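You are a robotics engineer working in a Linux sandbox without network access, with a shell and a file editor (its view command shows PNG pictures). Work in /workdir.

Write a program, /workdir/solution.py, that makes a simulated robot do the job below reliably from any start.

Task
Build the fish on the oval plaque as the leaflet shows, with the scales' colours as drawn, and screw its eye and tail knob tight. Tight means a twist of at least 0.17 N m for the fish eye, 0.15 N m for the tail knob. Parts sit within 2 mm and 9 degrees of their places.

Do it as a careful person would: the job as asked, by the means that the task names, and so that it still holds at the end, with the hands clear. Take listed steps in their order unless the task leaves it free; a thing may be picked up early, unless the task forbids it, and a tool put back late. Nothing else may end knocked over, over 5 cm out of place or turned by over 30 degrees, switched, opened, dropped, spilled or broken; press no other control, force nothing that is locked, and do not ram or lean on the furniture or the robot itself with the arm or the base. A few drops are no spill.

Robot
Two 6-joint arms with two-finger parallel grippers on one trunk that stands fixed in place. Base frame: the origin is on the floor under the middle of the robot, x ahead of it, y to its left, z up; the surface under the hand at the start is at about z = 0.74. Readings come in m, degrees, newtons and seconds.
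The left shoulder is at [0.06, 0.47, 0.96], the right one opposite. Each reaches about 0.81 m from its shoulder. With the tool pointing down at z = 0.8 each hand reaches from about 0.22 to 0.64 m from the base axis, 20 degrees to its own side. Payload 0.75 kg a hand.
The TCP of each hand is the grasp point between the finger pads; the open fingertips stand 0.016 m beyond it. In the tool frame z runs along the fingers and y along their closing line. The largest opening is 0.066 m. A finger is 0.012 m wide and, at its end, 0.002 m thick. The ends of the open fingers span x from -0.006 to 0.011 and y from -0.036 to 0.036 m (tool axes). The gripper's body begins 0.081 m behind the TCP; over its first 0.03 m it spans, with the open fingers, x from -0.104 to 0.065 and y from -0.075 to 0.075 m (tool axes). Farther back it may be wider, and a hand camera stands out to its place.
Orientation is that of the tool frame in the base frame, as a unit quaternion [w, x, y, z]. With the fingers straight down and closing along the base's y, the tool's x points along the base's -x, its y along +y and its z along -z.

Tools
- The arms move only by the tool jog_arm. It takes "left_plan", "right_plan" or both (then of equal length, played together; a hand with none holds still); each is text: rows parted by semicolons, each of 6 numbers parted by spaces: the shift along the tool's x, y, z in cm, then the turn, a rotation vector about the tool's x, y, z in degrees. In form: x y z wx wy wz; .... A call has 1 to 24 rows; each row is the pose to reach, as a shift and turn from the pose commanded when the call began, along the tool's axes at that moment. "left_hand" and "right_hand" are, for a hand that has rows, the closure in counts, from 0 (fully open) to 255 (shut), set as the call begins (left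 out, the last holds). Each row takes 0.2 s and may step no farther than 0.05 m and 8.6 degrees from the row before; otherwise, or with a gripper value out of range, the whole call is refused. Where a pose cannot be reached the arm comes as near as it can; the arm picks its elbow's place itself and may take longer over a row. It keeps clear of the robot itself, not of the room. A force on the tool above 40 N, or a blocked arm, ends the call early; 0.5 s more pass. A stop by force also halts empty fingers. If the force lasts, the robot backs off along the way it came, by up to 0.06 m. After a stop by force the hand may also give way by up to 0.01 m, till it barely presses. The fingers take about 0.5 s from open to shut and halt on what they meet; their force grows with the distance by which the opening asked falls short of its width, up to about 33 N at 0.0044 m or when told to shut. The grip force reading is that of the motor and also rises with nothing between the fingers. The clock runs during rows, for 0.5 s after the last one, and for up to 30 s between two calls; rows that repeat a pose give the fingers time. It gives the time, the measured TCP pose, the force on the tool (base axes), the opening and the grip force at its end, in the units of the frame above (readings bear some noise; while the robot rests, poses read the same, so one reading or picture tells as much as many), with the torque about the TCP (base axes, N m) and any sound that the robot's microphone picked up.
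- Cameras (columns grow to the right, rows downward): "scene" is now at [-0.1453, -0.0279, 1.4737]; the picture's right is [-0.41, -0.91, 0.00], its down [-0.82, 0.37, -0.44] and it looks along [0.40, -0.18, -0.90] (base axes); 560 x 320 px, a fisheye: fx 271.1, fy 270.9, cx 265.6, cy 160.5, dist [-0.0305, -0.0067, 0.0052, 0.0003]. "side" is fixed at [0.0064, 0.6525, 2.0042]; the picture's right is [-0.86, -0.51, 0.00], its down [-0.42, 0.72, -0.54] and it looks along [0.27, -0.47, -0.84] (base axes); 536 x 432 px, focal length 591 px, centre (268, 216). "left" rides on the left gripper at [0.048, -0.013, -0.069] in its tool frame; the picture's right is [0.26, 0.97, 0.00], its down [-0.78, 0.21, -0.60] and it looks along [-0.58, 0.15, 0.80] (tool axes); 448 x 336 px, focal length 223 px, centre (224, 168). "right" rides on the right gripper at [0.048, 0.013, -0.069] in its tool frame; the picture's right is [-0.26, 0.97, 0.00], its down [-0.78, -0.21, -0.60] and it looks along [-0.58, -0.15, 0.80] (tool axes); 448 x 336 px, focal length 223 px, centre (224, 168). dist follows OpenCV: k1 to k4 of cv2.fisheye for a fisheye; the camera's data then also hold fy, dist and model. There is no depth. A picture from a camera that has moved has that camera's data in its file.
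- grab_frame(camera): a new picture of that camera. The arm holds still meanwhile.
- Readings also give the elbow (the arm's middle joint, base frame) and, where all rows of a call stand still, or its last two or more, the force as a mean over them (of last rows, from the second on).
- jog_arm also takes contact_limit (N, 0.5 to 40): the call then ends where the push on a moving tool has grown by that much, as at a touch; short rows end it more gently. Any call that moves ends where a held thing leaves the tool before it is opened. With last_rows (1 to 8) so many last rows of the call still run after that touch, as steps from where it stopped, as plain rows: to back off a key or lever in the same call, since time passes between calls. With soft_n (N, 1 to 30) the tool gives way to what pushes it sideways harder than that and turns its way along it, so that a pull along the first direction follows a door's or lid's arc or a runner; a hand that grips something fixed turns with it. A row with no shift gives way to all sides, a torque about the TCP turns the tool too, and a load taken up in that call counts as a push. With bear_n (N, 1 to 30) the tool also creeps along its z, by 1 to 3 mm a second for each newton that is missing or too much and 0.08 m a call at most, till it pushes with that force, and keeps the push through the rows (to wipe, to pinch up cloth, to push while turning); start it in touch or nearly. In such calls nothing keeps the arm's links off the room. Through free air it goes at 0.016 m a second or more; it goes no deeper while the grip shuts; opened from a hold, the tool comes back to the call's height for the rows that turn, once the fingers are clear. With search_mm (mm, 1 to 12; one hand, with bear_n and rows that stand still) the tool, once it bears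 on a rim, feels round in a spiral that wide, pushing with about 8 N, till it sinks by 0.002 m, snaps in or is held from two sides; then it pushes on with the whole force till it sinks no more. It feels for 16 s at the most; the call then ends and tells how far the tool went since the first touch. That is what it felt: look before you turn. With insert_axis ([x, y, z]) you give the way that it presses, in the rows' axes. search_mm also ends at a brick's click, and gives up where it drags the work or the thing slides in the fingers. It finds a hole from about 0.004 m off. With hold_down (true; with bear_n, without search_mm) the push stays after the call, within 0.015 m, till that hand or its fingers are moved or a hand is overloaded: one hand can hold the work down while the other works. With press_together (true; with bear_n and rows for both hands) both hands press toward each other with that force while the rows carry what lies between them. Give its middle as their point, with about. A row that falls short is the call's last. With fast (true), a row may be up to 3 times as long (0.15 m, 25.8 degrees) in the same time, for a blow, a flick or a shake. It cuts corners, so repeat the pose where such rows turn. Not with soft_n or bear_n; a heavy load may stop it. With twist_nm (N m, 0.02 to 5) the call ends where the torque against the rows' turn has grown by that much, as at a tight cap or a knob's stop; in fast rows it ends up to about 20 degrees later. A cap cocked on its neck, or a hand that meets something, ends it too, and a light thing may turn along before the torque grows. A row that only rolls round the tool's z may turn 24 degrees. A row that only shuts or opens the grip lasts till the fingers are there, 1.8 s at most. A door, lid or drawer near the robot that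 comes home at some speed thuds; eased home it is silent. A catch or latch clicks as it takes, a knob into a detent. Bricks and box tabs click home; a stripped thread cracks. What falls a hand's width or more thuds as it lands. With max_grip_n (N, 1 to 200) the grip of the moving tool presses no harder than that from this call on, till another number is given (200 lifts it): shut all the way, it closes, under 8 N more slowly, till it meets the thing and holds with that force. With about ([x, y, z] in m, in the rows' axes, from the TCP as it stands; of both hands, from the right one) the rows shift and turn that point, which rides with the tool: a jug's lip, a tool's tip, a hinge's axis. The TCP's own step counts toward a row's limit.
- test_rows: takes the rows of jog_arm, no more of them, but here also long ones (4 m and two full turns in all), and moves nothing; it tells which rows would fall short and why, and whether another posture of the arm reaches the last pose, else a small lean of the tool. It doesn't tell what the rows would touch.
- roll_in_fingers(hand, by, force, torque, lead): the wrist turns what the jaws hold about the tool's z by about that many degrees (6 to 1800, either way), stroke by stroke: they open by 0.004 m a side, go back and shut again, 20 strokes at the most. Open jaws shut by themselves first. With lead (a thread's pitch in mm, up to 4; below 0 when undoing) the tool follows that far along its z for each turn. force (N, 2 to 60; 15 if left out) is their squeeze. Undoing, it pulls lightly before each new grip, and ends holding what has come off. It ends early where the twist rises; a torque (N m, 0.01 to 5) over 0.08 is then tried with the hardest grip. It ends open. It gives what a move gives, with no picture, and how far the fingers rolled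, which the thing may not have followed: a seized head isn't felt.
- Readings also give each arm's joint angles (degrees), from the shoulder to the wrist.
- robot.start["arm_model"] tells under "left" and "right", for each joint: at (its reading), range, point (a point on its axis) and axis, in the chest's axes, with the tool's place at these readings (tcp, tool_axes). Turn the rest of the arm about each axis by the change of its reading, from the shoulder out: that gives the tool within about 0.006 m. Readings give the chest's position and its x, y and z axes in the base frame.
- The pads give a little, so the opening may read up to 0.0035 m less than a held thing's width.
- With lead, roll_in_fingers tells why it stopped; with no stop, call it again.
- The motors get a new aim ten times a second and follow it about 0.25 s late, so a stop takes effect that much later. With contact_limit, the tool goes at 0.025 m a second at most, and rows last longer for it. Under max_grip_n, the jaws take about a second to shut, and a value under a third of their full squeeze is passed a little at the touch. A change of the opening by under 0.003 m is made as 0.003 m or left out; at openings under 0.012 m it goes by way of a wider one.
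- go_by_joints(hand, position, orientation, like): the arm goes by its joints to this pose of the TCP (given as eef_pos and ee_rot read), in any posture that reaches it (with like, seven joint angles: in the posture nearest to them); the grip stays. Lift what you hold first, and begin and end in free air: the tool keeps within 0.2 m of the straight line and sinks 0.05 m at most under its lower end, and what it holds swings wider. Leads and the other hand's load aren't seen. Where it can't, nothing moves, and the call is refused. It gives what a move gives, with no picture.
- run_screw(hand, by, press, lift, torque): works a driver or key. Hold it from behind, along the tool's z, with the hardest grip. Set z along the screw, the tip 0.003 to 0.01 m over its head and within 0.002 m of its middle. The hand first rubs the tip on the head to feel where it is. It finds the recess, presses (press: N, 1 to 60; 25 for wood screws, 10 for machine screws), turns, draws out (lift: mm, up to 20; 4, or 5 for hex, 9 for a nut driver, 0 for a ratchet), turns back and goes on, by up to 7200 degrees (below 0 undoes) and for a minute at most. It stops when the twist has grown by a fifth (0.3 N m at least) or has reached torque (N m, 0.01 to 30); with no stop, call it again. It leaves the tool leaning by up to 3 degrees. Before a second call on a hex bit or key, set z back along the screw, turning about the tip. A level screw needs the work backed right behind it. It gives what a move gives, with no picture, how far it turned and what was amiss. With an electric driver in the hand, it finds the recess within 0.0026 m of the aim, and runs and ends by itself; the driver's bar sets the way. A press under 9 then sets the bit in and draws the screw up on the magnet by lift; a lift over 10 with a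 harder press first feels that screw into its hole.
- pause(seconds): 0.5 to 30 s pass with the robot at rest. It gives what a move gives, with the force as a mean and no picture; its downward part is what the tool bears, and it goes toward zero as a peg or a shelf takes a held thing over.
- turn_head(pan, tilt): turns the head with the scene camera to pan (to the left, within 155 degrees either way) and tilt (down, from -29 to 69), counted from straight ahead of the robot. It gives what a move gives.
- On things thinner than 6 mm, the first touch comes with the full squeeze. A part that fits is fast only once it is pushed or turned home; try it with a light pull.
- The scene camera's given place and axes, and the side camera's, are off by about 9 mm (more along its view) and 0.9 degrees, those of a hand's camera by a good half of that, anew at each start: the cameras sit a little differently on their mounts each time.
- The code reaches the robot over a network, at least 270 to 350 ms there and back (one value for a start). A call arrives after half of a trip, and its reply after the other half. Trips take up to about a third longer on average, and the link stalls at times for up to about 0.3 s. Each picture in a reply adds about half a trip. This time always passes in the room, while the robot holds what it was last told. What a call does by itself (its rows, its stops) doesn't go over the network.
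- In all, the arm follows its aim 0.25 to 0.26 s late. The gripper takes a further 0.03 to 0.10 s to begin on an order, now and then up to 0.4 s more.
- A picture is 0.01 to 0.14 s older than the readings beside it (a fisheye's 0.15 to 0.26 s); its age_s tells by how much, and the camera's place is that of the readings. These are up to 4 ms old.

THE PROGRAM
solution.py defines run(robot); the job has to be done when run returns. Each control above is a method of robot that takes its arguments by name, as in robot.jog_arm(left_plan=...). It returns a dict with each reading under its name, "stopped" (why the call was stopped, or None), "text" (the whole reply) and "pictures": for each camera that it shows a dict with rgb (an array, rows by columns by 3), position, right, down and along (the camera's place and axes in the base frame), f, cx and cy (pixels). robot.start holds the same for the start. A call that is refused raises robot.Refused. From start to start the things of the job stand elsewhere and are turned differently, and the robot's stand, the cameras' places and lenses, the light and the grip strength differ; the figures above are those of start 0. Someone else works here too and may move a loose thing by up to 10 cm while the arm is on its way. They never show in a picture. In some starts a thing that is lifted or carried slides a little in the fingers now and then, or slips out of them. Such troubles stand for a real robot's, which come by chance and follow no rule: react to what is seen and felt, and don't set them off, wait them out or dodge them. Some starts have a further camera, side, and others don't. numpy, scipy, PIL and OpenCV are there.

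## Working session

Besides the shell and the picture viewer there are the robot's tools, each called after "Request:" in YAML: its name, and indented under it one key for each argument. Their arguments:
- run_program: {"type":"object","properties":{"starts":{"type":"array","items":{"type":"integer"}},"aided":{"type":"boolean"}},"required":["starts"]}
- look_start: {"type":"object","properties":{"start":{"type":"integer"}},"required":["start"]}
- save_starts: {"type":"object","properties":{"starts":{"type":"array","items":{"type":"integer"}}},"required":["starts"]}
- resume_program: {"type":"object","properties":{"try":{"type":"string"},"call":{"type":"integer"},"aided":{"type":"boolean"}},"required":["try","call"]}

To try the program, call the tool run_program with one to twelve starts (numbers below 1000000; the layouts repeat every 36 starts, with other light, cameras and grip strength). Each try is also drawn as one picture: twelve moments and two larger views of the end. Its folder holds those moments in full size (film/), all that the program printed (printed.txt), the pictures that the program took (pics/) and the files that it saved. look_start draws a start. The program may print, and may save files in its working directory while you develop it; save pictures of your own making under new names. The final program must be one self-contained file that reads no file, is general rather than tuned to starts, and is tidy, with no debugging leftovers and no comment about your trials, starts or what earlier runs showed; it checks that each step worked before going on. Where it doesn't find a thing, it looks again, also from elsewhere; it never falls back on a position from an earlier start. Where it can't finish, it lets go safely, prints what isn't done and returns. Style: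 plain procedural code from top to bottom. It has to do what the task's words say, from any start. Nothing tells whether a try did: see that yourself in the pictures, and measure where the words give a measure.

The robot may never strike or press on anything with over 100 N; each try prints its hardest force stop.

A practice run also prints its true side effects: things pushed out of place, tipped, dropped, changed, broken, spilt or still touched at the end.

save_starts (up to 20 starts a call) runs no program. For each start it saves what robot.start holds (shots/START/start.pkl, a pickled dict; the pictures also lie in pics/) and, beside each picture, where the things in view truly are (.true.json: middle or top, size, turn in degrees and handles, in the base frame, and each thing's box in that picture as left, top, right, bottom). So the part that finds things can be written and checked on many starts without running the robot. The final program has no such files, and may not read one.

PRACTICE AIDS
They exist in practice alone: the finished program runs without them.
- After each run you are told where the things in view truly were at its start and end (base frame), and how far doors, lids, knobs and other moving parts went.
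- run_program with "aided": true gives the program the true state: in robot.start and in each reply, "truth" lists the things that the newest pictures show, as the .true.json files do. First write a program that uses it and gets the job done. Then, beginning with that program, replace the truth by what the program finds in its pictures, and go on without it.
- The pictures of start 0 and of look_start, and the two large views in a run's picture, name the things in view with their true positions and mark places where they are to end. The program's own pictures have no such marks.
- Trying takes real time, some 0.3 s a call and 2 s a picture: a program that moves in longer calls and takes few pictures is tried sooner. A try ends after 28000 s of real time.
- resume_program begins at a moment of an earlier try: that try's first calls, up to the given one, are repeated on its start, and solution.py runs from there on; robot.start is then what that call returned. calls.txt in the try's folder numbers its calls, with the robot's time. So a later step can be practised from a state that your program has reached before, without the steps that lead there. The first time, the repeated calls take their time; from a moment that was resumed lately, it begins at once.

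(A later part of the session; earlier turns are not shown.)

```bash
cd /workdir && wc -l src/*.py dev/wrap.py mk.sh && cat mk.sh && cat src/10_geo.py src/15_kin.py src/20_shapes.py
```

```text
   90 src/10_geo.py
   50 src/15_kin.py
  150 src/20_shapes.py
  139 src/30_fit.py
   57 src/35_fingers.py
   93 src/40_filter.py
  174 src/45_detect.py
  185 src/50_move.py
  185 src/55_survey.py
   91 src/60_plan.py
  183 src/70_handle.py
   60 src/80_task.py
   47 dev/wrap.py
    5 mk.sh
 1509 total
#!/bin/bash
# usage: mk.sh [experiment]
cd /workdir
(echo "import os; os.environ['OPENBLAS_NUM_THREADS']='1'"; cat src/*.py $1 dev/wrap.py) > solution.py
python3 -m py_compile solution.py
"""Builds the fish on the oval plaque and screws its tail knob and eye tight."""
from types import SimpleNamespace as Record

import cv2
import numpy as np
from scipy.ndimage import map_coordinates, median_filter, minimum_filter1d
from scipy.spatial.transform import Rotation

cv2.setNumThreads(1)
MM = 0.001
DEG = np.pi / 180
TABLE_Z = 0.74
HANDS = ("left", "right")


# ---------------------------------------------------------------- geometry

def rot(vector):
    return cv2.Rodrigues(np.array(vector, float))[0]


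def rotvec(R):
    return Rotation.from_matrix(R).as_rotvec()


def rot_z(degrees):
    return rot([0, 0, degrees * DEG])


def pose(R=np.eye(3), p=(0, 0, 0)):
    T = np.eye(4)
    T[:3, :3], T[:3, 3] = R, p
    return T


def shift(x, y, z):
    return pose(p=(x, y, z))


def inv(T):
    return pose(T[:3, :3].T, -T[:3, :3].T @ T[:3, 3])


def apply(T, points):
    return np.asarray(points) @ T[:3, :3].T + T[:3, 3]


def nudge(x):
    """The pose for a shift and a rotation vector."""
    return pose(rot(x[3:]), x[:3])


def gap(A, B):
    """The nudge that leads from A to B, in A's axes."""
    D = inv(A) @ B
    return np.r_[D[:3, 3], rotvec(D[:3, :3])]


def carried_to(T):
    """The matrix that turns a small nudge of a frame into that of a frame at T in it."""
    R = T[:3, :3].T
    return np.block([[R, R @ np.cross(T[:3, 3], np.eye(3))], [np.zeros((3, 3)), R]])


def tilt_of(T):
    return np.arccos(np.clip(T[2, 2], -1, 1)) / DEG


def yaw_of(T):
    return np.arctan2(T[1, 0] - T[0, 1], T[0, 0] + T[1, 1]) / DEG


def wrap(degrees):
    return (degrees + 180) % 360 - 180


def norm(v):
    return np.linalg.norm(v, axis=-1)


def from_axes(axes, p):
    u, _, vt = np.linalg.svd(np.array(axes, float).T)
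    return pose(u @ vt, p)


def tool_axes(heading, pitch=0, roll=0):
    """Fingers down, leaning by pitch toward the heading; with no roll the camera trails."""
    return rot_z(heading) @ rot([0, -pitch * DEG, 0]) @ np.diag([-1., 1, -1]) @ rot_z(-roll)


# ---------------------------------------------------------------- the arms' kinematics

SHOULDER = {"left": np.array([0.06, 0.47, 0.96]), "right": np.array([0.06, -0.47, 0.96])}
JOINT_SIGNS = {"left": np.array([-1, 1, 1, -1, 1, -1]), "right": np.ones(6)}
JOINT_AXES = np.eye(3)[[2, 1, 1, 2, 1, 2]]
LINKS = np.array([[0, 0, 0], [0.05955, 0, 0.3], [0, 0, 0.3], [0, 0, 0], [0, 0, 0], [0, 0, 0.2]])


def joint_frames(hand, q):
    frames = [pose(p=SHOULDER[hand])]
    for axis, link, angle in zip(JOINT_AXES, LINKS, q):
        frames.append(frames[-1] @ pose(rot(axis * angle * DEG)) @ pose(p=link))
    return frames


def forward(hand, q):
    return joint_frames(hand, q)[-1]


def inverse(hand, T):
    """Joint angles in degrees, elbow up, for one tool pose or a stack of them."""
    x, y, z = np.moveaxis(T[..., :3, 3] - LINKS[5, 2] * T[..., :3, 2] - SHOULDER[hand], -1, 0)
    upper, fore, span = norm(LINKS[1]), norm(LINKS[2]), np.sqrt(x * x + y * y + z * z)
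    crook = np.arctan2(LINKS[1, 0], LINKS[1, 2])
    bend = np.arccos(np.clip((span ** 2 - upper ** 2 - fore ** 2) / (2 * upper * fore), -1, 1))
    pan = np.arctan2(y, x)
    lean = np.arctan2(np.hypot(x, y), z) - np.arctan2(fore * np.sin(bend), upper + fore * np.cos(bend))
    forearm = Rotation.from_euler("ZY", np.c_[pan.ravel(), (lean + bend).ravel()]).as_matrix()
    W = np.swapaxes(forearm, 1, 2).reshape(T[..., :3, :3].shape) @ T[..., :3, :3]
    wrist = [np.arctan2(W[..., 1, 2], W[..., 0, 2]), np.arccos(np.clip(W[..., 2, 2], -1, 1)),
             np.arctan2(W[..., 2, 1], -W[..., 2, 0])]
    return np.stack([pan, lean - crook, bend + crook] + wrist, -1) / DEG


def sag_levers(hand, q):
    """The lever of the hand's weight about each joint."""
    frames = joint_frames(hand, q)
    mass = apply(frames[-1], [0, 0, -0.1])
    return np.array([-np.cross(F[:3, :3] @ axis, mass - F[:3, 3])[2] for F, axis in zip(frames, JOINT_AXES)])


def read_joints(reading, hand):
    """Joint angles from a reading, made finer by the tool's position."""
    q = np.delete(reading[hand + "_joint angles"], 2) * JOINT_SIGNS[hand]
    frames = joint_frames(hand, q)
    tcp = frames[-1][:3, 3]
    J = np.array([np.cross(F[:3, :3] @ axis, tcp - F[:3, 3]) for F, axis in zip(frames, JOINT_AXES)]).T
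    return q + np.linalg.pinv(J) @ (np.array(reading[hand + "_eef_pos"]) - tcp) / DEG


# ---------------------------------------------------------------- the kit's shapes, in mm
#
# A shape is a list of labelled faces, painted in their order. A part's frame lies under its
# knob or boss; the plaque's lies under its middle peg, with x toward the fish's head.

PLAQUE_TOP, PEG_TOP, SOCKET_X = 15.6, 21.3, 2.7
OVAL_MIDDLE = np.array([-12, 0, 0]) * MM
TAIL_STUD, TAIL_PIN = (-83.5, 0, 42), (-106.4, 0)
HEAD_STUD, HEAD_PIN = (93.4, 9, 48), (114.2, -8)
FIN_PEGS = [(-34, 64, 130), (-34, -64, -130)]
LEAFLET_COLUMNS = [["teal"], ["red", "red"], ["white", "teal", "white"], ["teal", "red", "red", "teal"],
                   ["red", "white", "red"]]
SCALE_PEGS = [(23 * i - 46, 20 * (len(column) - 1) - 40 * j, colour)
              for i, column in enumerate(LEAFLET_COLUMNS) for j, colour in enumerate(column)]


def polar(radius, degrees):
    return np.array([radius * np.cos(degrees * DEG), radius * np.sin(degrees * DEG)]).T


def circle(radius, x=0, y=0, corners=24):
    return polar(1, np.arange(corners) * 360 / corners) * radius + [x, y]


def mirrored(half):
    return np.r_[half, np.array(half)[::-1] * [1, -1]]


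def level(outline, z, slope=0):
    outline = np.array(outline, float)
    return np.c_[outline, z - slope * outline[:, 0]]


def face(label, outline, z, slope=0):
    return [(label, level(outline, z, slope), False)]


def wall(label, outline, low, high, slope=0):
    return [(label, np.r_[level(outline, low, slope), level(outline, high, slope)], True)]


def turned(label, rings, x=0, y=0):
    return [(label, np.concatenate([level(circle(radius, x, y), z) for radius, z in rings]), True)]


def strokes(label, lines, width, z, slope=0):
    faces = []
    for line in lines:
        for a, b in zip(np.array(line, float), np.array(line, float)[1:]):
            side = (b - a)[::-1] * [1, -1] * width / 2 / norm(b - a)
            faces += face(label, [a + side, b + side, b - side, a - side], z, slope)
    return faces


def both_sides(lines):
    return [np.array(line) * [1, side] for line in lines for side in (1, -1)]


def make_shape(faces):
    ends = np.cumsum([len(points) for _, points, _ in faces])
    points = np.concatenate([points for _, points, _ in faces]) * MM
    return Record(points=points, radius=norm(points[:, :2]).max(), labels=max(f[0] for f in faces),
                  faces=[(f[0], slice(end - len(f[1]), end), f[2]) for f, end in zip(faces, ends)])


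def make_kind(name, faces, outline, height, grip_width=0, tip_height=0):
    """grip_width is that of the knob or boss; tip_height is where the fingertips go on it."""
    return Record(name=name, shape=make_shape(faces), outline=outline * MM, height=height * MM,
                  area=cv2.contourArea(outline.astype(np.float32)) * MM * MM,
                  grip_width=grip_width * MM, tip_height=tip_height * MM)


def scale_kind():
    rim, enamel = [mirrored(np.r_[[[27.1 - w, 7.75 - 0.6 * w]],
                                  polar(1, np.linspace(91, 180, 7)) * [19.45 - w, 19.3 - w] + [3.5, 0]]) for w in (0, 1.5)]
    ribs = [polar(np.array([11.1, 16.9]), 180 + 22.2 * k) + [3.5, 0] for k in range(-3, 4)]
    stem = np.r_[level(circle(6.25), 10.3, 0.135), level(circle(6.25), 20.4)]
    faces = (wall(1, rim, 8.4, 10.3, 0.135) + face(2, rim, 10.3, 0.135) + face(3, enamel, 10.3, 0.135)
             + strokes(4, ribs, 0.4, 10.3, 0.135) + [(5, stem, True)] + face(6, circle(6.25), 20.4)
             + face(7, circle(4.85), 21))
    return make_kind("scale", faces, rim, 21, 11.6, 13.5)


def fin_kind():
    outline = mirrored([(-23.7, 15.7), (-4, 17.6), (16, 14.6), (36, 7.55), (51.2, 0)])
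    lines = both_sides([[(11, 0), (47.3, 0)], [(11, 4), (36.5, 4.8)], [(11, 8), (25.5, 9.5)]])
    faces = (wall(1, outline, 0, 4.3) + face(2, outline, 4.3) + strokes(3, lines, 0.3, 4.3)
             + turned(4, [(7.8, 4.3), (7.8, 17.4)]) + face(5, circle(7.8), 17.4) + face(6, circle(7.3), 17.8))
    return make_kind("fin", faces, outline, 18, 14.8, 7.5)


def tail_kind():
    outline = mirrored([(26.7, 10.8), (-4.9, 17.8), (-25.2, 38), (-49.2, 50.9), (-76.8, 57.8), (-66, 31.2),
                        (-53.2, 13.3), (-37, 0)])
    lines = both_sides([[(-14.9, 21.4), (-51.2, 47.9)], [(-16.8, 16.4), (-71.8, 54.4)],
                        [(-22.3, 13.5), (-64.7, 36.2)], [(-28.9, 9.2), (-56.4, 22)]])
    faces = (face(1, outline, 1) + face(2, outline, 4.7) + strokes(3, lines, 0.3, 4.7) + face(4, circle(3.4, -23.1), 4.7)
             + turned(5, [(10.55, 4.7), (10.55, 15.2)]) + face(6, circle(10.55), 15.2) + face(7, circle(10.4), 16)
             + face(8, circle(2.85), 16))
    return make_kind("tail", faces, outline, 16, 21.5, 7.5)


def head_kind():
    outline = mirrored([(-38.6, 65.85), (-20.8, 62.3), (-0.8, 51.4), (19.2, 35.4), (35, 17.6), (44.8, 2.8)]) - [0, 9]
    t = np.linspace(-1, 1, 9)
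    lines = [np.c_[12 * t * t - 34.55, 56.7 * t - 9], np.c_[10.25 * t * t - 27.6, 48.6 * t - 9],
             [(43.3, -11), (34, -16.4), (21.2, -26.8), (18.2, -34.6)]]
    faces = (wall(1, outline, 10.4, 13.8) + face(2, outline, 13.8) + strokes(3, lines, 0.4, 13.8)
             + turned(4, [(13.9, 13.8), (13.9, 21.2)]) + face(5, circle(13.9), 21.2) + face(6, circle(13.6), 22.1)
             + face(7, circle(3.3), 22.1))
    return make_kind("head", faces, outline, 22.1, 27.8, 16)


def knob_kind():
    faces = (turned(1, [(10.2, 0.7), (10.7, 1.2), (10.7, 12)]) + turned(2, [(10.25, 12), (9.2, 13)])
             + turned(3, [(8.8, 11.7), (7.87, 15.1)]) + turned(4, [(7.87, 15.1), (4, 17)]))
    return make_kind("tail knob", faces, circle(11.5), 17, 20, 3)


def eye_kind():
    faces = (turned(1, [(11.3, 0.7), (11.8, 1.2), (11.8, 11.4)]) + face(2, circle(11.8), 11.4)
             + turned(3, [(10.8, 12.1), (10.2, 14.6), (5.3, 17)]) + face(4, circle(5.42), 17.5))
    return make_kind("eye", faces, circle(11.8), 19, 22.4, 3)


def oval(a, b):
    return circle(np.array([a, b]), OVAL_MIDDLE[0] / MM, 0, 96)


def peg_faces():
    faces = []
    corners = np.array([45, 135, 225, 315])
    pegs = [(polar(1.414, corners), x, y) for x, y, _ in SCALE_PEGS]
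    pegs += [(polar(1.414, corners + turn), x, y) for x, y, turn in FIN_PEGS]
    pegs += [(circle(0.87, corners=12), x, y) for x, y in (TAIL_PIN, HEAD_PIN)]
    for unit, x, y in pegs:
        faces += wall(2, unit * 2.9 + [x, y], 15.4, 19.4) + face(3, unit * 2.9 + [x, y], 19.4)
        faces += face(4, unit * 2.68 + [x, y], 21.3)
    for x, y, top in (TAIL_STUD, HEAD_STUD):
        faces += turned(5, [(2.2, 15.4), (2.2, top - 1), (1.3, top + 0.3)], x, y)
    return faces


SCALE, FIN, TAIL, HEAD, KNOB, EYE = scale_kind(), fin_kind(), tail_kind(), head_kind(), knob_kind(), eye_kind()
PLAQUE = make_kind("plaque", face(1, oval(169.5, 119.4), 16) + face(0, oval(168.7, 118.6), 16) + peg_faces(),
                   oval(175, 124.5), 48)
PEGS = make_shape(peg_faces())
BOARD = make_shape(wall(1, oval(174, 124), 0, PLAQUE_TOP) + face(2, oval(170, 120), 16) + face(3, oval(168, 118), 16))
```

```bash
cd /workdir && cat src/30_fit.py src/35_fingers.py src/40_filter.py
```

```text
# ---------------------------------------------------------------- fitting a shape to a picture

def project(view, points):
    return view.f * points[..., :2] / np.maximum(points[..., 2:], 0.01) + view.centre


def paint(view, shape, T, corner=0, size=None, zoom=1):
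    """The shape's label at each pixel of a zoomed window of the view."""
    spots = np.round(((project(view, apply(T, shape.points)) - corner + 0.5) * zoom - 0.5) * 16).astype(np.int32)
    labels = np.zeros(view.rgb.shape[:2] if size is None else size[::-1], np.uint8)
    for label, span, hull in shape.faces:
        cv2.fillPoly(labels, [cv2.convexHull(spots[span]) if hull else spots[span]], label, 8, 4)
    return labels


def blur(image, sigma):
    return cv2.GaussianBlur(image, (0, 0), sigma).reshape(image.shape)


def grow(mask, pixels):
    disc = cv2.getStructuringElement(cv2.MORPH_ELLIPSE, (2 * pixels + 1, 2 * pixels + 1))
    return cv2.dilate(mask.astype(np.uint8), disc) > 0


def shrink(image, step):
    h, w = image.shape[0] // step, image.shape[1] // step
    return cv2.resize(image[:h * step, :w * step].astype(np.float32), (w, h), interpolation=cv2.INTER_AREA)


def detail(window, image):
    """The fine structure of an image at the window's usable pixels."""
    masked = image * window.mask
    return (blur(masked, window.fine)[window.used] / window.fine_sum
            - blur(masked, 3 * window.fine)[window.used] / window.wide_sum)


def open_window(view, shape, T, step, fine, free):
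    """The picture round the shape, shrunk by step and smoothed by fine; None if too little shows."""
    clear = shrink(free, step) > 0.9
    usable = clear & grow(paint(view, shape, T, 0, clear.shape[::-1], 1 / step), int(2 + 3 * fine))
    if usable.sum() < 60:
        return None
    x, y, w, h = cv2.boundingRect(usable.astype(np.uint8))
    used = np.nonzero(usable[y:y + h, x:x + w])
    mask = usable[y:y + h, x:x + w, None].astype(np.float32)
    window = Record(corner=np.array([x, y]) * step, size=np.array([w, h]), step=step, fine=fine, used=used,
                    mask=mask, fine_sum=blur(mask, fine)[used], wide_sum=blur(mask, 3 * fine)[used])
    window.seen = detail(window, shrink(view.rgb, step)[y:y + h, x:x + w])
    return window


def coverage(view, window, shape, T):
    """For each pixel of the window, the share that each label covers."""
    labels = paint(view, shape, T, window.corner, window.size * 4, 4 / window.step)
    shares = [cv2.resize(cv2.compare(labels, label + 1, cv2.CMP_EQ), window.size, interpolation=cv2.INTER_AREA)
              for label in range(shape.labels)]
    return np.dstack(shares).astype(np.float32) / 255


def drawn(view, window, image):
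    return detail(window, blur(image, view.softness / window.step))


def local_mean(window, values):
    image = np.zeros(window.mask.shape, np.float32)
    image[window.used] = values.sum(1, keepdims=True)
    side = 2 * int(8 * window.fine) + 1
    return cv2.blur(cv2.blur(image, (side, side)), (side, side))[window.used][:, None]


def tint(window, basis, weights):
    """The labels' colours and the local glare that explain the window best, and what they leave."""
    weighted = basis.T * weights
    colours = np.linalg.solve(weighted @ basis + 1e-2 * np.eye(len(weighted)), weighted @ window.seen)
    model = basis @ colours
    floor = 0.1 * (model ** 2).sum(1).mean() + 1e-6
    glare = (local_mean(window, model * window.seen) + floor) / (local_mean(window, model ** 2) + floor)
    glare = np.clip(glare, 0.3, 2.5)
    return colours.astype(np.float32), glare, window.seen - glare * model


def slide(view, shape, T, spread, step, free):
    """The pose after the shift across the view that matches best, within what its spread allows."""
    window = open_window(view, shape, T, step, 1, free)
    if window is None:
        return T
    to_pixels = np.c_[np.eye(2), -T[:2, 3] / T[2, 3]] @ T[:3, :3] * view.f / T[2, 3] / step
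    doubt = to_pixels @ spread[:3, :3] @ to_pixels.T + np.eye(2)
    reach = int(min(3.5 * np.sqrt(doubt.max()), 40))
    mask, rgb = (shrink(free, step) > 0.9).astype(np.float32)[..., None], shrink(view.rgb, step)
    fine, wide = (blur(rgb * mask, sigma) / (blur(mask, sigma) + 1e-6) for sigma in (1, 3))
    (x, y), (w, h) = window.corner // step, window.size + 2 * reach
    seen = np.pad((fine - wide) * mask, [(reach, reach), (reach, reach), (0, 0)])[y:y + h, x:x + w]
    patterns, sizes, _ = np.linalg.svd(drawn(view, window, coverage(view, window, shape, T)), full_matrices=False)
    stencil, explained = np.zeros(window.mask.shape[:2], np.float32), 0
    for pattern in patterns.T[sizes > 0.05]:
        stencil[window.used] = pattern
        explained += sum(cv2.matchTemplate(plane, stencil, cv2.TM_CCORR) ** 2 for plane in cv2.split(seen))
    total = cv2.matchTemplate((seen ** 2).sum(2) + 0.3, window.mask, cv2.TM_CCORR)
    shifts = np.mgrid[-reach:reach + 1, -reach:reach + 1].T
    merit = explained / total * np.exp(-(shifts @ np.linalg.inv(doubt) * shifts).sum(-1) / 40)
    return shift(*shifts.reshape(-1, 2)[merit.argmax()] * step * T[2, 3] / view.f, 0) @ T


def fit_shape(view, shape, T0, spread, levels, start=None, free=None):
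    """Moves the shape from its expected pose T0 in the camera's frame till it matches the picture.

    spread is the covariance of that pose. The result holds the pose, the share of the picture's
    detail that it explains and the information that the picture gives; None if it is out of view.
    """
    free = view.free if free is None else free
    x = gap(T0, slide(view, shape, T0, spread, min(levels[0][0], 2), free) if start is None else start)
    prior = np.linalg.inv(spread)
    for step, fine in levels:
        window = open_window(view, shape, T0 @ nudge(x), step, fine, free)
        if window is None:
            return None
        weights = np.ones(len(window.seen), np.float32)
        probes = step * fine * norm(T0[:3, 3]) / view.f * np.r_[1, 1, 1, np.ones(3) * 1.5 / shape.radius]
        for turn in range(8):
            basis = drawn(view, window, coverage(view, window, shape, T0 @ nudge(x)))
            colours, glare, left = tint(window, basis, weights)
            misfit = (left ** 2).sum(1)
            weights = 1 / (1 + misfit / (4 * misfit.mean() + 1e-6))
            if turn % 4 == 0:
                changes = [coverage(view, window, shape, T0 @ nudge(x + d))
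                           - coverage(view, window, shape, T0 @ nudge(x - d)) for d in np.diag(probes)]
                slopes = np.array([(glare * drawn(view, window, c @ colours)).ravel() for c in changes])
                slopes = slopes / (2 * probes[:, None])
            weighted = slopes * np.repeat(weights, 3) / (40 * fine ** 2 * (weights * misfit).mean() + 1e-6)
            information = weighted @ slopes.T
            change = np.linalg.solve(information + prior, weighted @ left.ravel() - prior @ x)
            x += change
            if np.abs(change / probes).max() < 0.1:
                break
    score = 1 - misfit.sum() / ((window.seen ** 2).sum() + 1e-6)
    return Record(T=T0 @ nudge(x), x=x, information=information, score=score, strain=x @ prior @ x)


# ---------------------------------------------------------------- the hand in its own camera

def finger_edges(width):
    """Points and directions along the straight edges of both fingertips, in the tool's frame."""
    front, rear = np.array([8.32, 0, 16.14]), np.array([-1.41, 0, 16.14])
    edges = [([14.51, 14.76, -13.86], front + [0, 2.16, 0], np.linspace(0, 0.93, 10)),
             (front, rear, np.linspace(0.2, 0.8, 6)),
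             (rear, [-12.01, 2.87, -13.86], np.linspace(0.07, 1.3, 12))]
    points, directions = [], []
    for side in (1, -1):
        for a, b, shares in edges:
            a, b = (np.array([a, b]) * MM + [0, width / 2, 0]) * [1, side, 1]
            points += [a + (b - a) * share for share in shares]
            directions += [(b - a) * side] * len(shares)
    return np.array(points), np.array(directions)


def fit_mount(views, nominal):
    """The camera's true pose on the hand, from the outline of the open fingers."""
    view = views[0]
    grey = np.percentile([blur(v.rgb.mean(2), 0.7) for v in views], 70, axis=0)
    points, directions = finger_edges(view.width)
    sigmas = np.repeat([0.003, 0.005], 3)
    x = np.zeros(6)
    for reach in (30, 20, 12, 8, 5, 3, 3, 2, 2, 2):
        T = inv(nominal @ nudge(x * sigmas))
        spots = project(view, apply(T, points))
        along = project(view, apply(T, points + directions * 1e-3)) - spots
        across = along[:, ::-1] * [-1, 1] / norm(along)[:, None]
        offsets = np.arange(-reach - 1, reach + 1.01, 0.125)
        probes = spots[:, None] + across[:, None] * offsets[:, None]
        profile = map_coordinates(np.minimum(grey, 70) if reach > 3 else grey, probes.T[::-1], mode="nearest").T
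        rise = profile[:, 12:-4] - profile[:, 4:-12]
        best = rise.argmax(1)
        good = (rise.max(1) > (3 if reach > 3 else 8)) & (best > 0) & (best < rise.shape[1] - 1)
        edge = spots + across * offsets[8:-8][best, None]
        for _ in range(3):
            tries = [inv(nominal @ nudge((x + d) * sigmas)) for d in np.r_[[np.zeros(6)], np.eye(6) * 1e-4]]
            errors = np.array([((project(view, apply(T, points)) - edge) * across).sum(1)[good] for T in tries])
            errors /= 0.15 * reach
            slopes = (errors[1:] - errors[0]) / 1e-4
            weighted = slopes / (1 + errors[0] ** 2)
            x -= np.linalg.solve(weighted @ slopes.T + np.eye(6), weighted @ errors[0] + x)
    return nominal @ nudge(x * sigmas)


def finger_mask(view, mount):
    """The pixels that the fingers hide."""
    blade = np.array([[8.4, 0, 16.2], [8.4, 2.2, 16.2], [-1.5, 0, 16.2], [-1.5, 2.2, 16.2],
                      [24, 0, -56], [24, 33, -56], [-26, 5, -56], [-26, 33, -56]])
    loop = np.array([[17, 17, -24], [17, 28, -24], [20, 38, -33], [20, 100, -58], [30, 100, -65],
                     [30, 3, -65], [-90, 3, -65], [-90, 100, -65], [-20, 17, -24]])
    faces = [(1, (piece + [0, view.width / MM / 2, 0]) * [1, side, 1], True)
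             for side in (1, -1) for piece in (blade, loop)]
    return grow(paint(view, make_shape(faces), inv(mount)), 3)


# ---------------------------------------------------------------- what is known of arms and things
#
# One Kalman filter holds each arm's errors and each thing's pose. An arm has six joint offsets,
# six give-ways under the hand's weight, six joint errors that hold only near one posture and
# a shift of the fingers on the wrist.

ARM_SIGMAS = np.r_[1, 0.6, 0.6, 2.5, 2.5, 2.5, 0.01, 1, 1.5, 1.5, 2, 0.01,
                   0.1, 0.1, 0.1, 0.35, 0.35, 0.2, MM, MM, MM]
ARM_MEANS = np.r_[np.zeros(9), 7.7, 2.5, np.zeros(10)]
ARM_SLOTS = {"left": np.arange(21), "right": np.arange(21, 42)}


def new_filter():
    return Record(x=np.tile(ARM_MEANS, 2), P=np.diag(np.tile(ARM_SIGMAS, 2) ** 2),
                  posture={hand: np.zeros(6) for hand in HANDS})


def likeness(known, hand, q):
    return np.exp(-0.5 * (((q - known.posture[hand]) / 25) ** 2).sum())


def true_tool(known, hand, q, errors=None):
    """Where the tool truly is when the joints read q."""
    e = known.x[ARM_SLOTS[hand]] if errors is None else errors
    bent = q + e[:6] + e[6:12] * sag_levers(hand, q) + e[12:18] * likeness(known, hand, q)
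    return forward(hand, bent) @ pose(p=e[18:])


def reading_for(known, hand, T):
    """The pose that the arm reads when the tool truly is at T."""
    read = T
    for _ in range(4):
        q = inverse(hand, read)
        read = forward(hand, q) @ inv(true_tool(known, hand, q)) @ T
    return read


def variances(sideways, turn, height, tilt):
    """The covariance of a pose with these standard deviations, in m and degrees."""
    return np.diag(np.array([sideways, sideways, height, tilt * DEG, tilt * DEG, turn * DEG]) ** 2)


def loosen(known, thing, sideways, turn, height=0.4 * MM, tilt=0.3):
    """Forgets a thing's pose but for these standard deviations."""
    if thing.slots is None:
        thing.slots = np.arange(6) + len(known.P)
        known.P = np.pad(known.P, (0, 6))
    known.P[thing.slots] = known.P[:, thing.slots] = 0
    known.P[np.ix_(thing.slots, thing.slots)] = variances(sideways, turn, height, tilt)


def jostle(known, thing, sideways, turn):
    """Allows for a thing having slid on the table by about this much."""
    known.P[np.ix_(thing.slots, thing.slots)] += variances(sideways, turn, 0, 0)


def enter_view(known, view):
    """Lets the posture's own errors fade as far as the arm has moved since its last picture."""
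    slots, keep = ARM_SLOTS[view.hand][12:18], 0.95 * likeness(known, view.hand, view.q)
    known.x[slots] *= keep
    known.P[slots] *= keep
    known.P[:, slots] *= keep
    known.P[slots, slots] += (1 - keep ** 2) * ARM_SIGMAS[12:18] ** 2
    known.posture[view.hand] = view.q


def camera_pose(known, view, errors=None):
    return true_tool(known, view.hand, view.q, errors) @ view.mount


def expect(known, view, thing, seat=np.eye(4), play=variances(0.2 * MM, 0.1, 0.2 * MM, 0.1)):
    """The pose in the camera's frame of a thing, or of a part that has some play on a seat of it,
    with its covariance and its slopes by the filter's state."""
    slots = ARM_SLOTS[view.hand]
    T = inv(camera_pose(known, view)) @ thing.T @ seat
    H = np.zeros((6, len(known.P)))
    H[:, thing.slots] = carried_to(seat)
    for slot, d in zip(slots, np.eye(len(slots)) * 1e-4):
        H[:, slot] = gap(T, inv(camera_pose(known, view, known.x[slots] + d)) @ thing.T @ seat) / 1e-4
    return Record(T=T, H=H, play=play, spread=H @ known.P @ H.T + play)


def absorb(known, things, expected, fit):
    """Updates the filter and all things in it with one fit."""
    link = known.P @ expected.H.T
    change = link @ np.linalg.solve(expected.spread, fit.x)
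    known.P -= link @ fit.information @ np.linalg.solve(np.eye(6) + expected.spread @ fit.information, link.T)
    known.P = (known.P + known.P.T) / 2
    known.x += change[:len(known.x)]
    for thing in things:
        thing.T = thing.T @ nudge(change[thing.slots])
```

```bash
cd /workdir && cat src/50_move.py src/55_survey.py
```

```text
# ---------------------------------------------------------------- moving and looking

OPEN = 0.066
TRAVEL_Z = TABLE_Z + 0.097
ROOMY_X = 0.39
PARKS = {"left": pose(tool_axes(0), [0.36, 0.47, 0.9]), "right": pose(tool_axes(0), [0.36, -0.47, 0.9])}
TRAIL_RISING = np.array([0.11, -0.22, 0.0, 0.17, 0.22, 0.2])
TRAIL_FALLING = np.array([-0.11, -1.6, -0.83, -0.14, -0.17, -0.15])
HAND_POINTS = np.array([[x, y * side, z] for side in (1, -1) for x, y, z in (
    (4, 20, 16), (20, 60, -25), (-25, 60, -25), (25, 75, -50), (-30, 75, -50), (75, 35, -60), (65, 75, -81),
    (-40, 75, -81), (-104, 40, -81), (-104, 40, -115), (80, 75, -130), (-60, 75, -180))]) * MM


def ask(job, control, **arguments):
    reply = getattr(job.robot, control)(**arguments)
    if "time" in reply:
        job.reading = reply
    return reply


def read_pose(job, arm):
    return forward(arm.hand, read_joints(job.reading, arm.hand))


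def tool_pose(job, arm):
    return true_tool(job.known, arm.hand, read_joints(job.reading, arm.hand))


def opening(job, arm):
    return job.reading[arm.hand + "_width"]


def raised(T, height):
    return shift(0, 0, height) @ T


def at_height(T, z):
    return raised(T, z - T[2, 3])


def swing(job, arm, command):
    """Goes by the joints to a commanded pose; False if the robot finds no way."""
    x, y, z, w = Rotation.from_matrix(command[:3, :3]).as_quat()
    like = np.insert(inverse(arm.hand, command) * JOINT_SIGNS[arm.hand], 2, 0)
    try:
        reply = ask(job, "go_by_joints", hand=arm.hand, position=command[:3, 3].tolist(),
                    orientation=[float(v) for v in (w, x, y, z)], like=like.tolist())
    except job.robot.Refused:
        return False
    arm.command = read_pose(job, arm) if reply["stopped"] else command
    return True


def relax(job, arm):
    """Commands the arm to rest where it is, after a call that has changed the commanded pose by itself."""
    arm.command = read_pose(job, arm)
    swing(job, arm, forward(arm.hand, read_joints(job.reading, arm.hand) + (TRAIL_RISING + TRAIL_FALLING) / 2))


def jog(job, arm, commands, width=None, **options):
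    """Plays commanded poses, with rows put in where a step is long; False if the robot stopped."""
    if width is not None:
        options[arm.hand + "_hand"] = int(np.clip(round(255 * (1 - width / OPEN)), 0, 255))
    poses = []
    for A, B in zip([arm.command] + commands, commands):
        step = gap(A, B)
        count = int(max(norm(step[:3]) / 0.047, norm(step[3:]) / (8.3 * DEG))) + 1
        poses += [A @ nudge(step * (i + 1) / count) for i in range(count)]
    for batch in np.array_split(poses, (len(poses) + 23) // 24):
        rows = [gap(arm.command, T) * np.repeat([100, 1 / DEG], 3) for T in batch]
        plan = "; ".join(" ".join(f"{value:.4f}" for value in row) for row in rows)
        if ask(job, "jog_arm", **{arm.hand + "_plan": plan}, **options)["stopped"]:
            relax(job, arm)
            return False
        arm.command = batch[-1]
    if "bear_n" in options:
        relax(job, arm)
    return True


def set_fingers(job, arm, width, **options):
    jog(job, arm, [arm.command] * 2, width, **options)


def line(hand, start, end, stride):
    """Poses along a straight line; the tool turns as it would if each joint went straight."""
    a, b = inverse(hand, start), inverse(hand, end)
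    marks = [forward(hand, a + (b - a) * i / 8) for i in range(9)]
    turn = sum(norm(gap(A, B)[3:]) for A, B in zip(marks, marks[1:]))
    count = int(max(norm(end[:3, 3] - start[:3, 3]) / stride, turn / (7.5 * DEG))) + 1
    return [pose(forward(hand, a + (b - a) * share)[:3, :3], start[:3, 3] + (end[:3, 3] - start[:3, 3]) * share)
            for share in np.arange(1, count + 1) / count]


def follow(job, arm, path, width=None, **options):
    """Takes the tool through true poses; each joint is led by as much as its friction makes it trail."""
    q = read_joints(job.reading, arm.hand)
    trail = np.clip(inverse(arm.hand, arm.command) - q, TRAIL_FALLING, TRAIL_RISING)
    commands = []
    for T in path:
        move = inverse(arm.hand, reading_for(job.known, arm.hand, T)) - q
        taut = np.where(move > 0, TRAIL_RISING, TRAIL_FALLING)
        trail += (taut - trail) * np.clip(np.abs(move) / 0.15, 0, 1)
        q = q + move
        commands.append(forward(arm.hand, q + trail))
    return jog(job, arm, commands, width, **options)


def steer(job, arm, T, width=None, stride=0.006, **options):
    """A short straight move till the tool truly is at T."""
    return follow(job, arm, line(arm.hand, tool_pose(job, arm), T, stride), width, **options)


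def rise(job, arm, z=TRAVEL_Z):
    """Straight up, gently at first."""
    T = tool_pose(job, arm)
    heights = [h for h in (0.003, 0.007, 0.013, 0.022, 0.035, 0.055, 0.08) if T[2, 3] + h < z]
    return not heights or follow(job, arm, [raised(T, h) for h in heights] + [at_height(T, z)])


def clearance(job, points):
    """How far each point keeps from the leaflet and from the robot's stand."""
    x, y, z = np.moveaxis(points, -1, 0)
    columns = np.clip((y - GRID_Y[0]) / CELL, 0, len(GRID_Y) - 1).astype(int)
    return np.minimum(job.leaflet[columns] + 0.24 * (z - TABLE_Z) - x, np.maximum(x - 0.174, z - 0.829))


def way_across(job, arm, start, end):
    """A path between two raised poses on which hand and load keep off the table, leaflet and stand."""
    body = HAND_POINTS if arm.load is None else np.r_[HAND_POINTS, apply(arm.held, level(arm.load.kind.outline, 0))]
    wanted = min([0.03] + [clearance(job, apply(T, body)).min() - 0.003 for T in (start, end)])
    near_start, near_end = (shift(ROOMY_X - T[0, 3], 0, 0) @ T for T in (start, end))
    paths = []
    for stops in ([], [near_start], [near_end], [near_start, near_end]):
        path = sum((line(arm.hand, A, B, 0.035) for A, B in zip([start] + stops, stops + [end])), [])
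        path = [raised(T, max(0, TABLE_Z + 0.06 - apply(T, body)[:, 2].min())) for T in path]
        room = min(clearance(job, apply(T, body)).min() for T in path)
        reach = inverse(arm.hand, np.array(path))[:, 2].min() > 25
        paths.append((reach, min(room, wanted), -len(path), path))
        if reach and room >= wanted:
            break
    return max(paths, key=lambda entry: entry[:3])[3]


def travel(job, arm, T, width=None):
    """Up, across and down till the tool truly is at T. The joints rest best after a way down."""
    if not rise(job, arm):
        return False
    over = at_height(T, max(TRAVEL_Z, T[2, 3] + 0.012))
    return follow(job, arm, way_across(job, arm, tool_pose(job, arm), over) + [over] + line(arm.hand, over, T, 0.012), width)


def park(job, arm):
    rise(job, arm)
    if norm(arm.command[:3, 3] - PARKS[arm.hand][:3, 3]) > 0.04:
        follow(job, arm, way_across(job, arm, tool_pose(job, arm), PARKS[arm.hand]))


def make_room(job, arm, *poses):
    """Parks the other arm if it is near these poses."""
    other, side = (job.arms["left"], 1) if arm.hand == "right" else (job.arms["right"], -1)
    if min(side * (other.command[1, 3] - T[1, 3]) for T in poses) < 0.3:
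        park(job, other)


def look(job, arm):
    """A new picture of a hand's camera."""
    picture = ask(job, "grab_frame", camera=arm.hand)["pictures"][arm.hand]
    view = Record(rgb=picture["rgb"].astype(np.float32), f=picture["f"], softness=0.6, hand=arm.hand,
                  centre=np.array([picture["cx"], picture["cy"]]) - 0.5, width=opening(job, arm), mount=arm.mount,
                  q=inverse(arm.hand, stated_camera(picture) @ inv(arm.stated_mount)))
    view.free = ~finger_mask(view, arm.mount)
    enter_view(job.known, view)
    return view


def stated_camera(picture):
    return from_axes([picture["right"], picture["down"], picture["along"]], picture["position"])


def aimed_at(arm, point, axes, distance):
    """The tool pose with these axes from which a point shows above the fingers."""
    return pose(axes, point - axes @ apply(arm.mount, np.array([0, -0.36, 0.93]) * distance))


# ---------------------------------------------------------------- keeping track of things

LOOSE_KINDS = [SCALE, FIN, TAIL, HEAD, KNOB, EYE]
STATIONS = {"right": [(0.35, -0.12), (0.36, -0.42), (0.35, -0.72)], "left": [(0.35, 0.06), (0.36, 0.28)]}


def new_job(robot):
    """parts are the loose parts that are known; fitted are those on the plaque, in their order."""
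    job = Record(robot=robot, reading=robot.start, known=new_filter(), arms={}, plaque=None, parts=[], fitted=[],
                 table=np.zeros(GRID.shape[:2], bool), paper=np.zeros(GRID.shape[:2], bool),
                 leaflet=np.full(len(GRID_Y), np.inf))
    for hand in HANDS:
        tool = forward(hand, read_joints(robot.start, hand))
        mount = inv(tool) @ stated_camera(robot.start["pictures"][hand])
        job.arms[hand] = Record(hand=hand, command=tool, stated_mount=mount, mount=mount, wood=None, load=None, held=None)
    return job


def new_thing(job, kind, colour, T):
    thing = Record(kind=kind, colour=colour, T=flat(T), slots=None, sightings=0)
    loosen(job.known, thing, 0.03, 15)
    return thing


def flat(T):
    return pose(rot_z(yaw_of(T)), [T[0, 3], T[1, 3], TABLE_Z])


def name_of(thing):
    return f"{thing.colour} scale" if thing.kind is SCALE else thing.kind.name


def without(things, thing):
    return [other for other in things if other is not thing]


def silhouettes(job, view):
    """The pixels of each fitted part, and those that neither the fingers nor the hand's load hide."""
    plaque, arm = inv(camera_pose(job.known, view)) @ job.plaque.T, job.arms[view.hand]
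    free = view.free
    if arm.load is not None:
        free = free & ~grow(paint(view, arm.load.kind.shape, inv(arm.mount) @ arm.held), 6)
    return [paint(view, part.kind.shape, plaque @ part.seat) > 0 for part in job.fitted], free


def union(masks, like):
    return np.any([np.zeros_like(like)] + masks, axis=0)


def track_plaque(job, view, start=None):
    """Refines the plaque's pose, and with it the arm's; False if the view doesn't confirm it."""
    expected = expect(job.known, view, job.plaque)
    masks, free = silhouettes(job, view)
    fit = fit_shape(view, PLAQUE.shape, expected.T, expected.spread, [(4, 1.2), (2, 1.2), (1, 1)], start,
                    free & ~grow(union(masks, free), 5))
    if not fit or fit.score < 0.4 or fit.strain > 40:
        return False
    absorb(job.known, [job.plaque] + job.parts, expected, fit)
    return True


def track_work(job, view):
    """Refines the plaque's pose by its own marks and by the fitted parts that show best."""
    confirmed = track_plaque(job, view)
    masks, free = silhouettes(job, view)
    shown = [free & ~grow(union(masks[i + 1:], free), 4) & (grow(mask, 3) | ~union(masks[:i], free))
             for i, mask in enumerate(masks)]
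    merits = [(mask & clear).sum() ** 0.5 * (mask & clear).sum() / (mask.sum() + 1) for mask, clear in zip(masks, shown)]
    for i in np.argsort(merits)[::-1][:2]:
        part = job.fitted[i]
        expected = expect(job.known, view, job.plaque, part.seat, variances(0.5 * MM, 2, 0.8 * MM, 1))
        fit = merits[i] > 15 and fit_shape(view, part.kind.shape, expected.T, expected.spread,
                                           levels_for(view, part.kind, expected.T), free=shown[i])
        if fit and fit.score > 0.55 and fit.strain < 20:
            absorb(job.known, [job.plaque] + job.parts, expected, fit)
            confirmed = True
    return confirmed


def track_part(job, view, part, start=None):
    """Refines a loose part's pose; False if the view doesn't confirm it."""
    expected = expect(job.known, view, part)
    fit = fit_shape(view, part.kind.shape, expected.T, expected.spread,
                    levels_for(view, part.kind, expected.T, start is None), start)
    if not fit or fit.score < 0.4 or fit.strain > 30:
        return False
    fit.information /= 4
    absorb(job.known, [job.plaque] + job.parts, expected, fit)
    return True


def same_part(job, view, part, fit):
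    if part.kind is not fit.kind or part.colour != fit.colour:
        return False
    expected = expect(job.known, view, part)
    return norm(gap(expected.T, fit.T)[:2]) < min(0.045, 0.018 + 3 * np.sqrt(expected.spread[:2, :2].trace()))


def lies_within(part, other):
    spot = apply(inv(other.T), part.T[:3, 3])[:2]
    return other.kind.area > part.kind.area and cv2.pointPolygonTest(other.kind.outline.astype(np.float32), spot, False) > 0


def take_stock(job, view, kinds=LOOSE_KINDS):
    """Enters the loose parts that a view shows, but none that is only a piece of a larger one."""
    camera, wood = camera_pose(job.known, view), job.arms[view.hand].wood
    cells = sort_cells(view, camera, wood)
    for fit in sorted(find_parts(view, camera, cells, wood, kinds, footprint_map([job.plaque])), key=lambda f: -f.score):
        part = next((part for part in job.parts if same_part(job, view, part, fit)), None)
        if part is None:
            part = new_thing(job, fit.kind, fit.colour, camera_pose(job.known, view) @ fit.T)
            job.parts.append(part)
        part.sightings += track_part(job, view, part, fit.T)
    job.parts = [part for part in job.parts if part.sightings and not any(lies_within(part, p) for p in job.parts)]


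# ---------------------------------------------------------------- surveying the table

def sweep(job, arm, aside=0.0, heading=0):
    """Pictures of this arm's side of the table."""
    views = []
    for i, (x, y) in enumerate(STATIONS[arm.hand]):
        for ahead, pitch in ((-0.05, -22), (0.03, -6), (0.1, 10))[::-1 if i % 2 else 1]:
            if swing(job, arm, pose(tool_axes(heading, pitch), [x + ahead, y + aside, 1.02])):
                views.append(look(job, arm))
    swing(job, arm, PARKS[arm.hand])
    return views


def chart(job, views):
    """Marks where these views show bare table and where paper."""
    for view in views:
        cells = sort_cells(view, camera_pose(job.known, view), job.arms[view.hand].wood)
        job.table |= opened(closed(cells.table, 2), 4)
        job.paper |= cells.paper & ~grow(footprint_map([job.plaque] + job.parts), 8)


def locate_plaque(job, views):
    """Finds the plaque in one of the views and measures it, and the right arm, from all round."""
    arm = job.arms["right"]
    for view in views:
        camera = camera_pose(job.known, view)
        fit = find_plaque(view, camera, sort_cells(view, camera, arm.wood))
        if fit:
            break
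    else:
        return False
    job.plaque = job.plaque or new_thing(job, PLAQUE, "brown", camera @ fit.T)
    job.plaque.T = flat(camera @ fit.T)
    loosen(job.known, job.plaque, 0.03, 10, tilt=0.1)
    enter_view(job.known, view)
    track_plaque(job, view, fit.T)
    middle, heading = apply(job.plaque.T, [0, 0, 0.02]), yaw_of(job.plaque.T) + 180
    for turn, pitch, distance in ((-130, 0, 0.22), (-70, -10, 0.25), (60, 0, 0.22), (0, -15, 0.24), (0, 0, 0.19)):
        if swing(job, arm, reading_for(job.known, "right", aimed_at(arm, middle, tool_axes(heading + turn, pitch), distance))):
            job.known.P[ARM_SLOTS["right"][:6], ARM_SLOTS["right"][:6]] += 0.1 ** 2
            track_plaque(job, look(job, arm))
    return True


def survey(job):
    """Measures both cameras' mounts and finds plaque, leaflet and parts; False without the plaque."""
    for hand in sorted(HANDS, key=lambda h: -abs(job.arms[h].command[1, 3])):
        swing(job, job.arms[hand], at_height(PARKS[hand], 1.0))
    views = {}
    for hand, arm in job.arms.items():
        if opening(job, arm) < OPEN - 2 * MM:
            set_fingers(job, arm, OPEN)
        views[hand] = sweep(job, arm)
        arm.mount = fit_mount(views[hand], arm.stated_mount)
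        for view in views[hand]:
            view.mount, view.free = arm.mount, ~finger_mask(view, arm.mount)
        arm.wood = table_hue([from_above(view, camera_pose(job.known, view)) for view in views[hand]])
    if not (locate_plaque(job, views["right"]) or locate_plaque(job, sweep(job, job.arms["right"], 0.12, 20))):
        return False
    for view in views["right"] + views["left"]:
        enter_view(job.known, view)
        take_stock(job, view)
    chart(job, views["right"] + views["left"])
    job.leaflet = leaflet_front(job)
    job.table = closed(job.table | grow(footprint_map([job.plaque] + job.parts), 6), 6)
    job.spot_efforts = spot_efforts(job)
    return True
```

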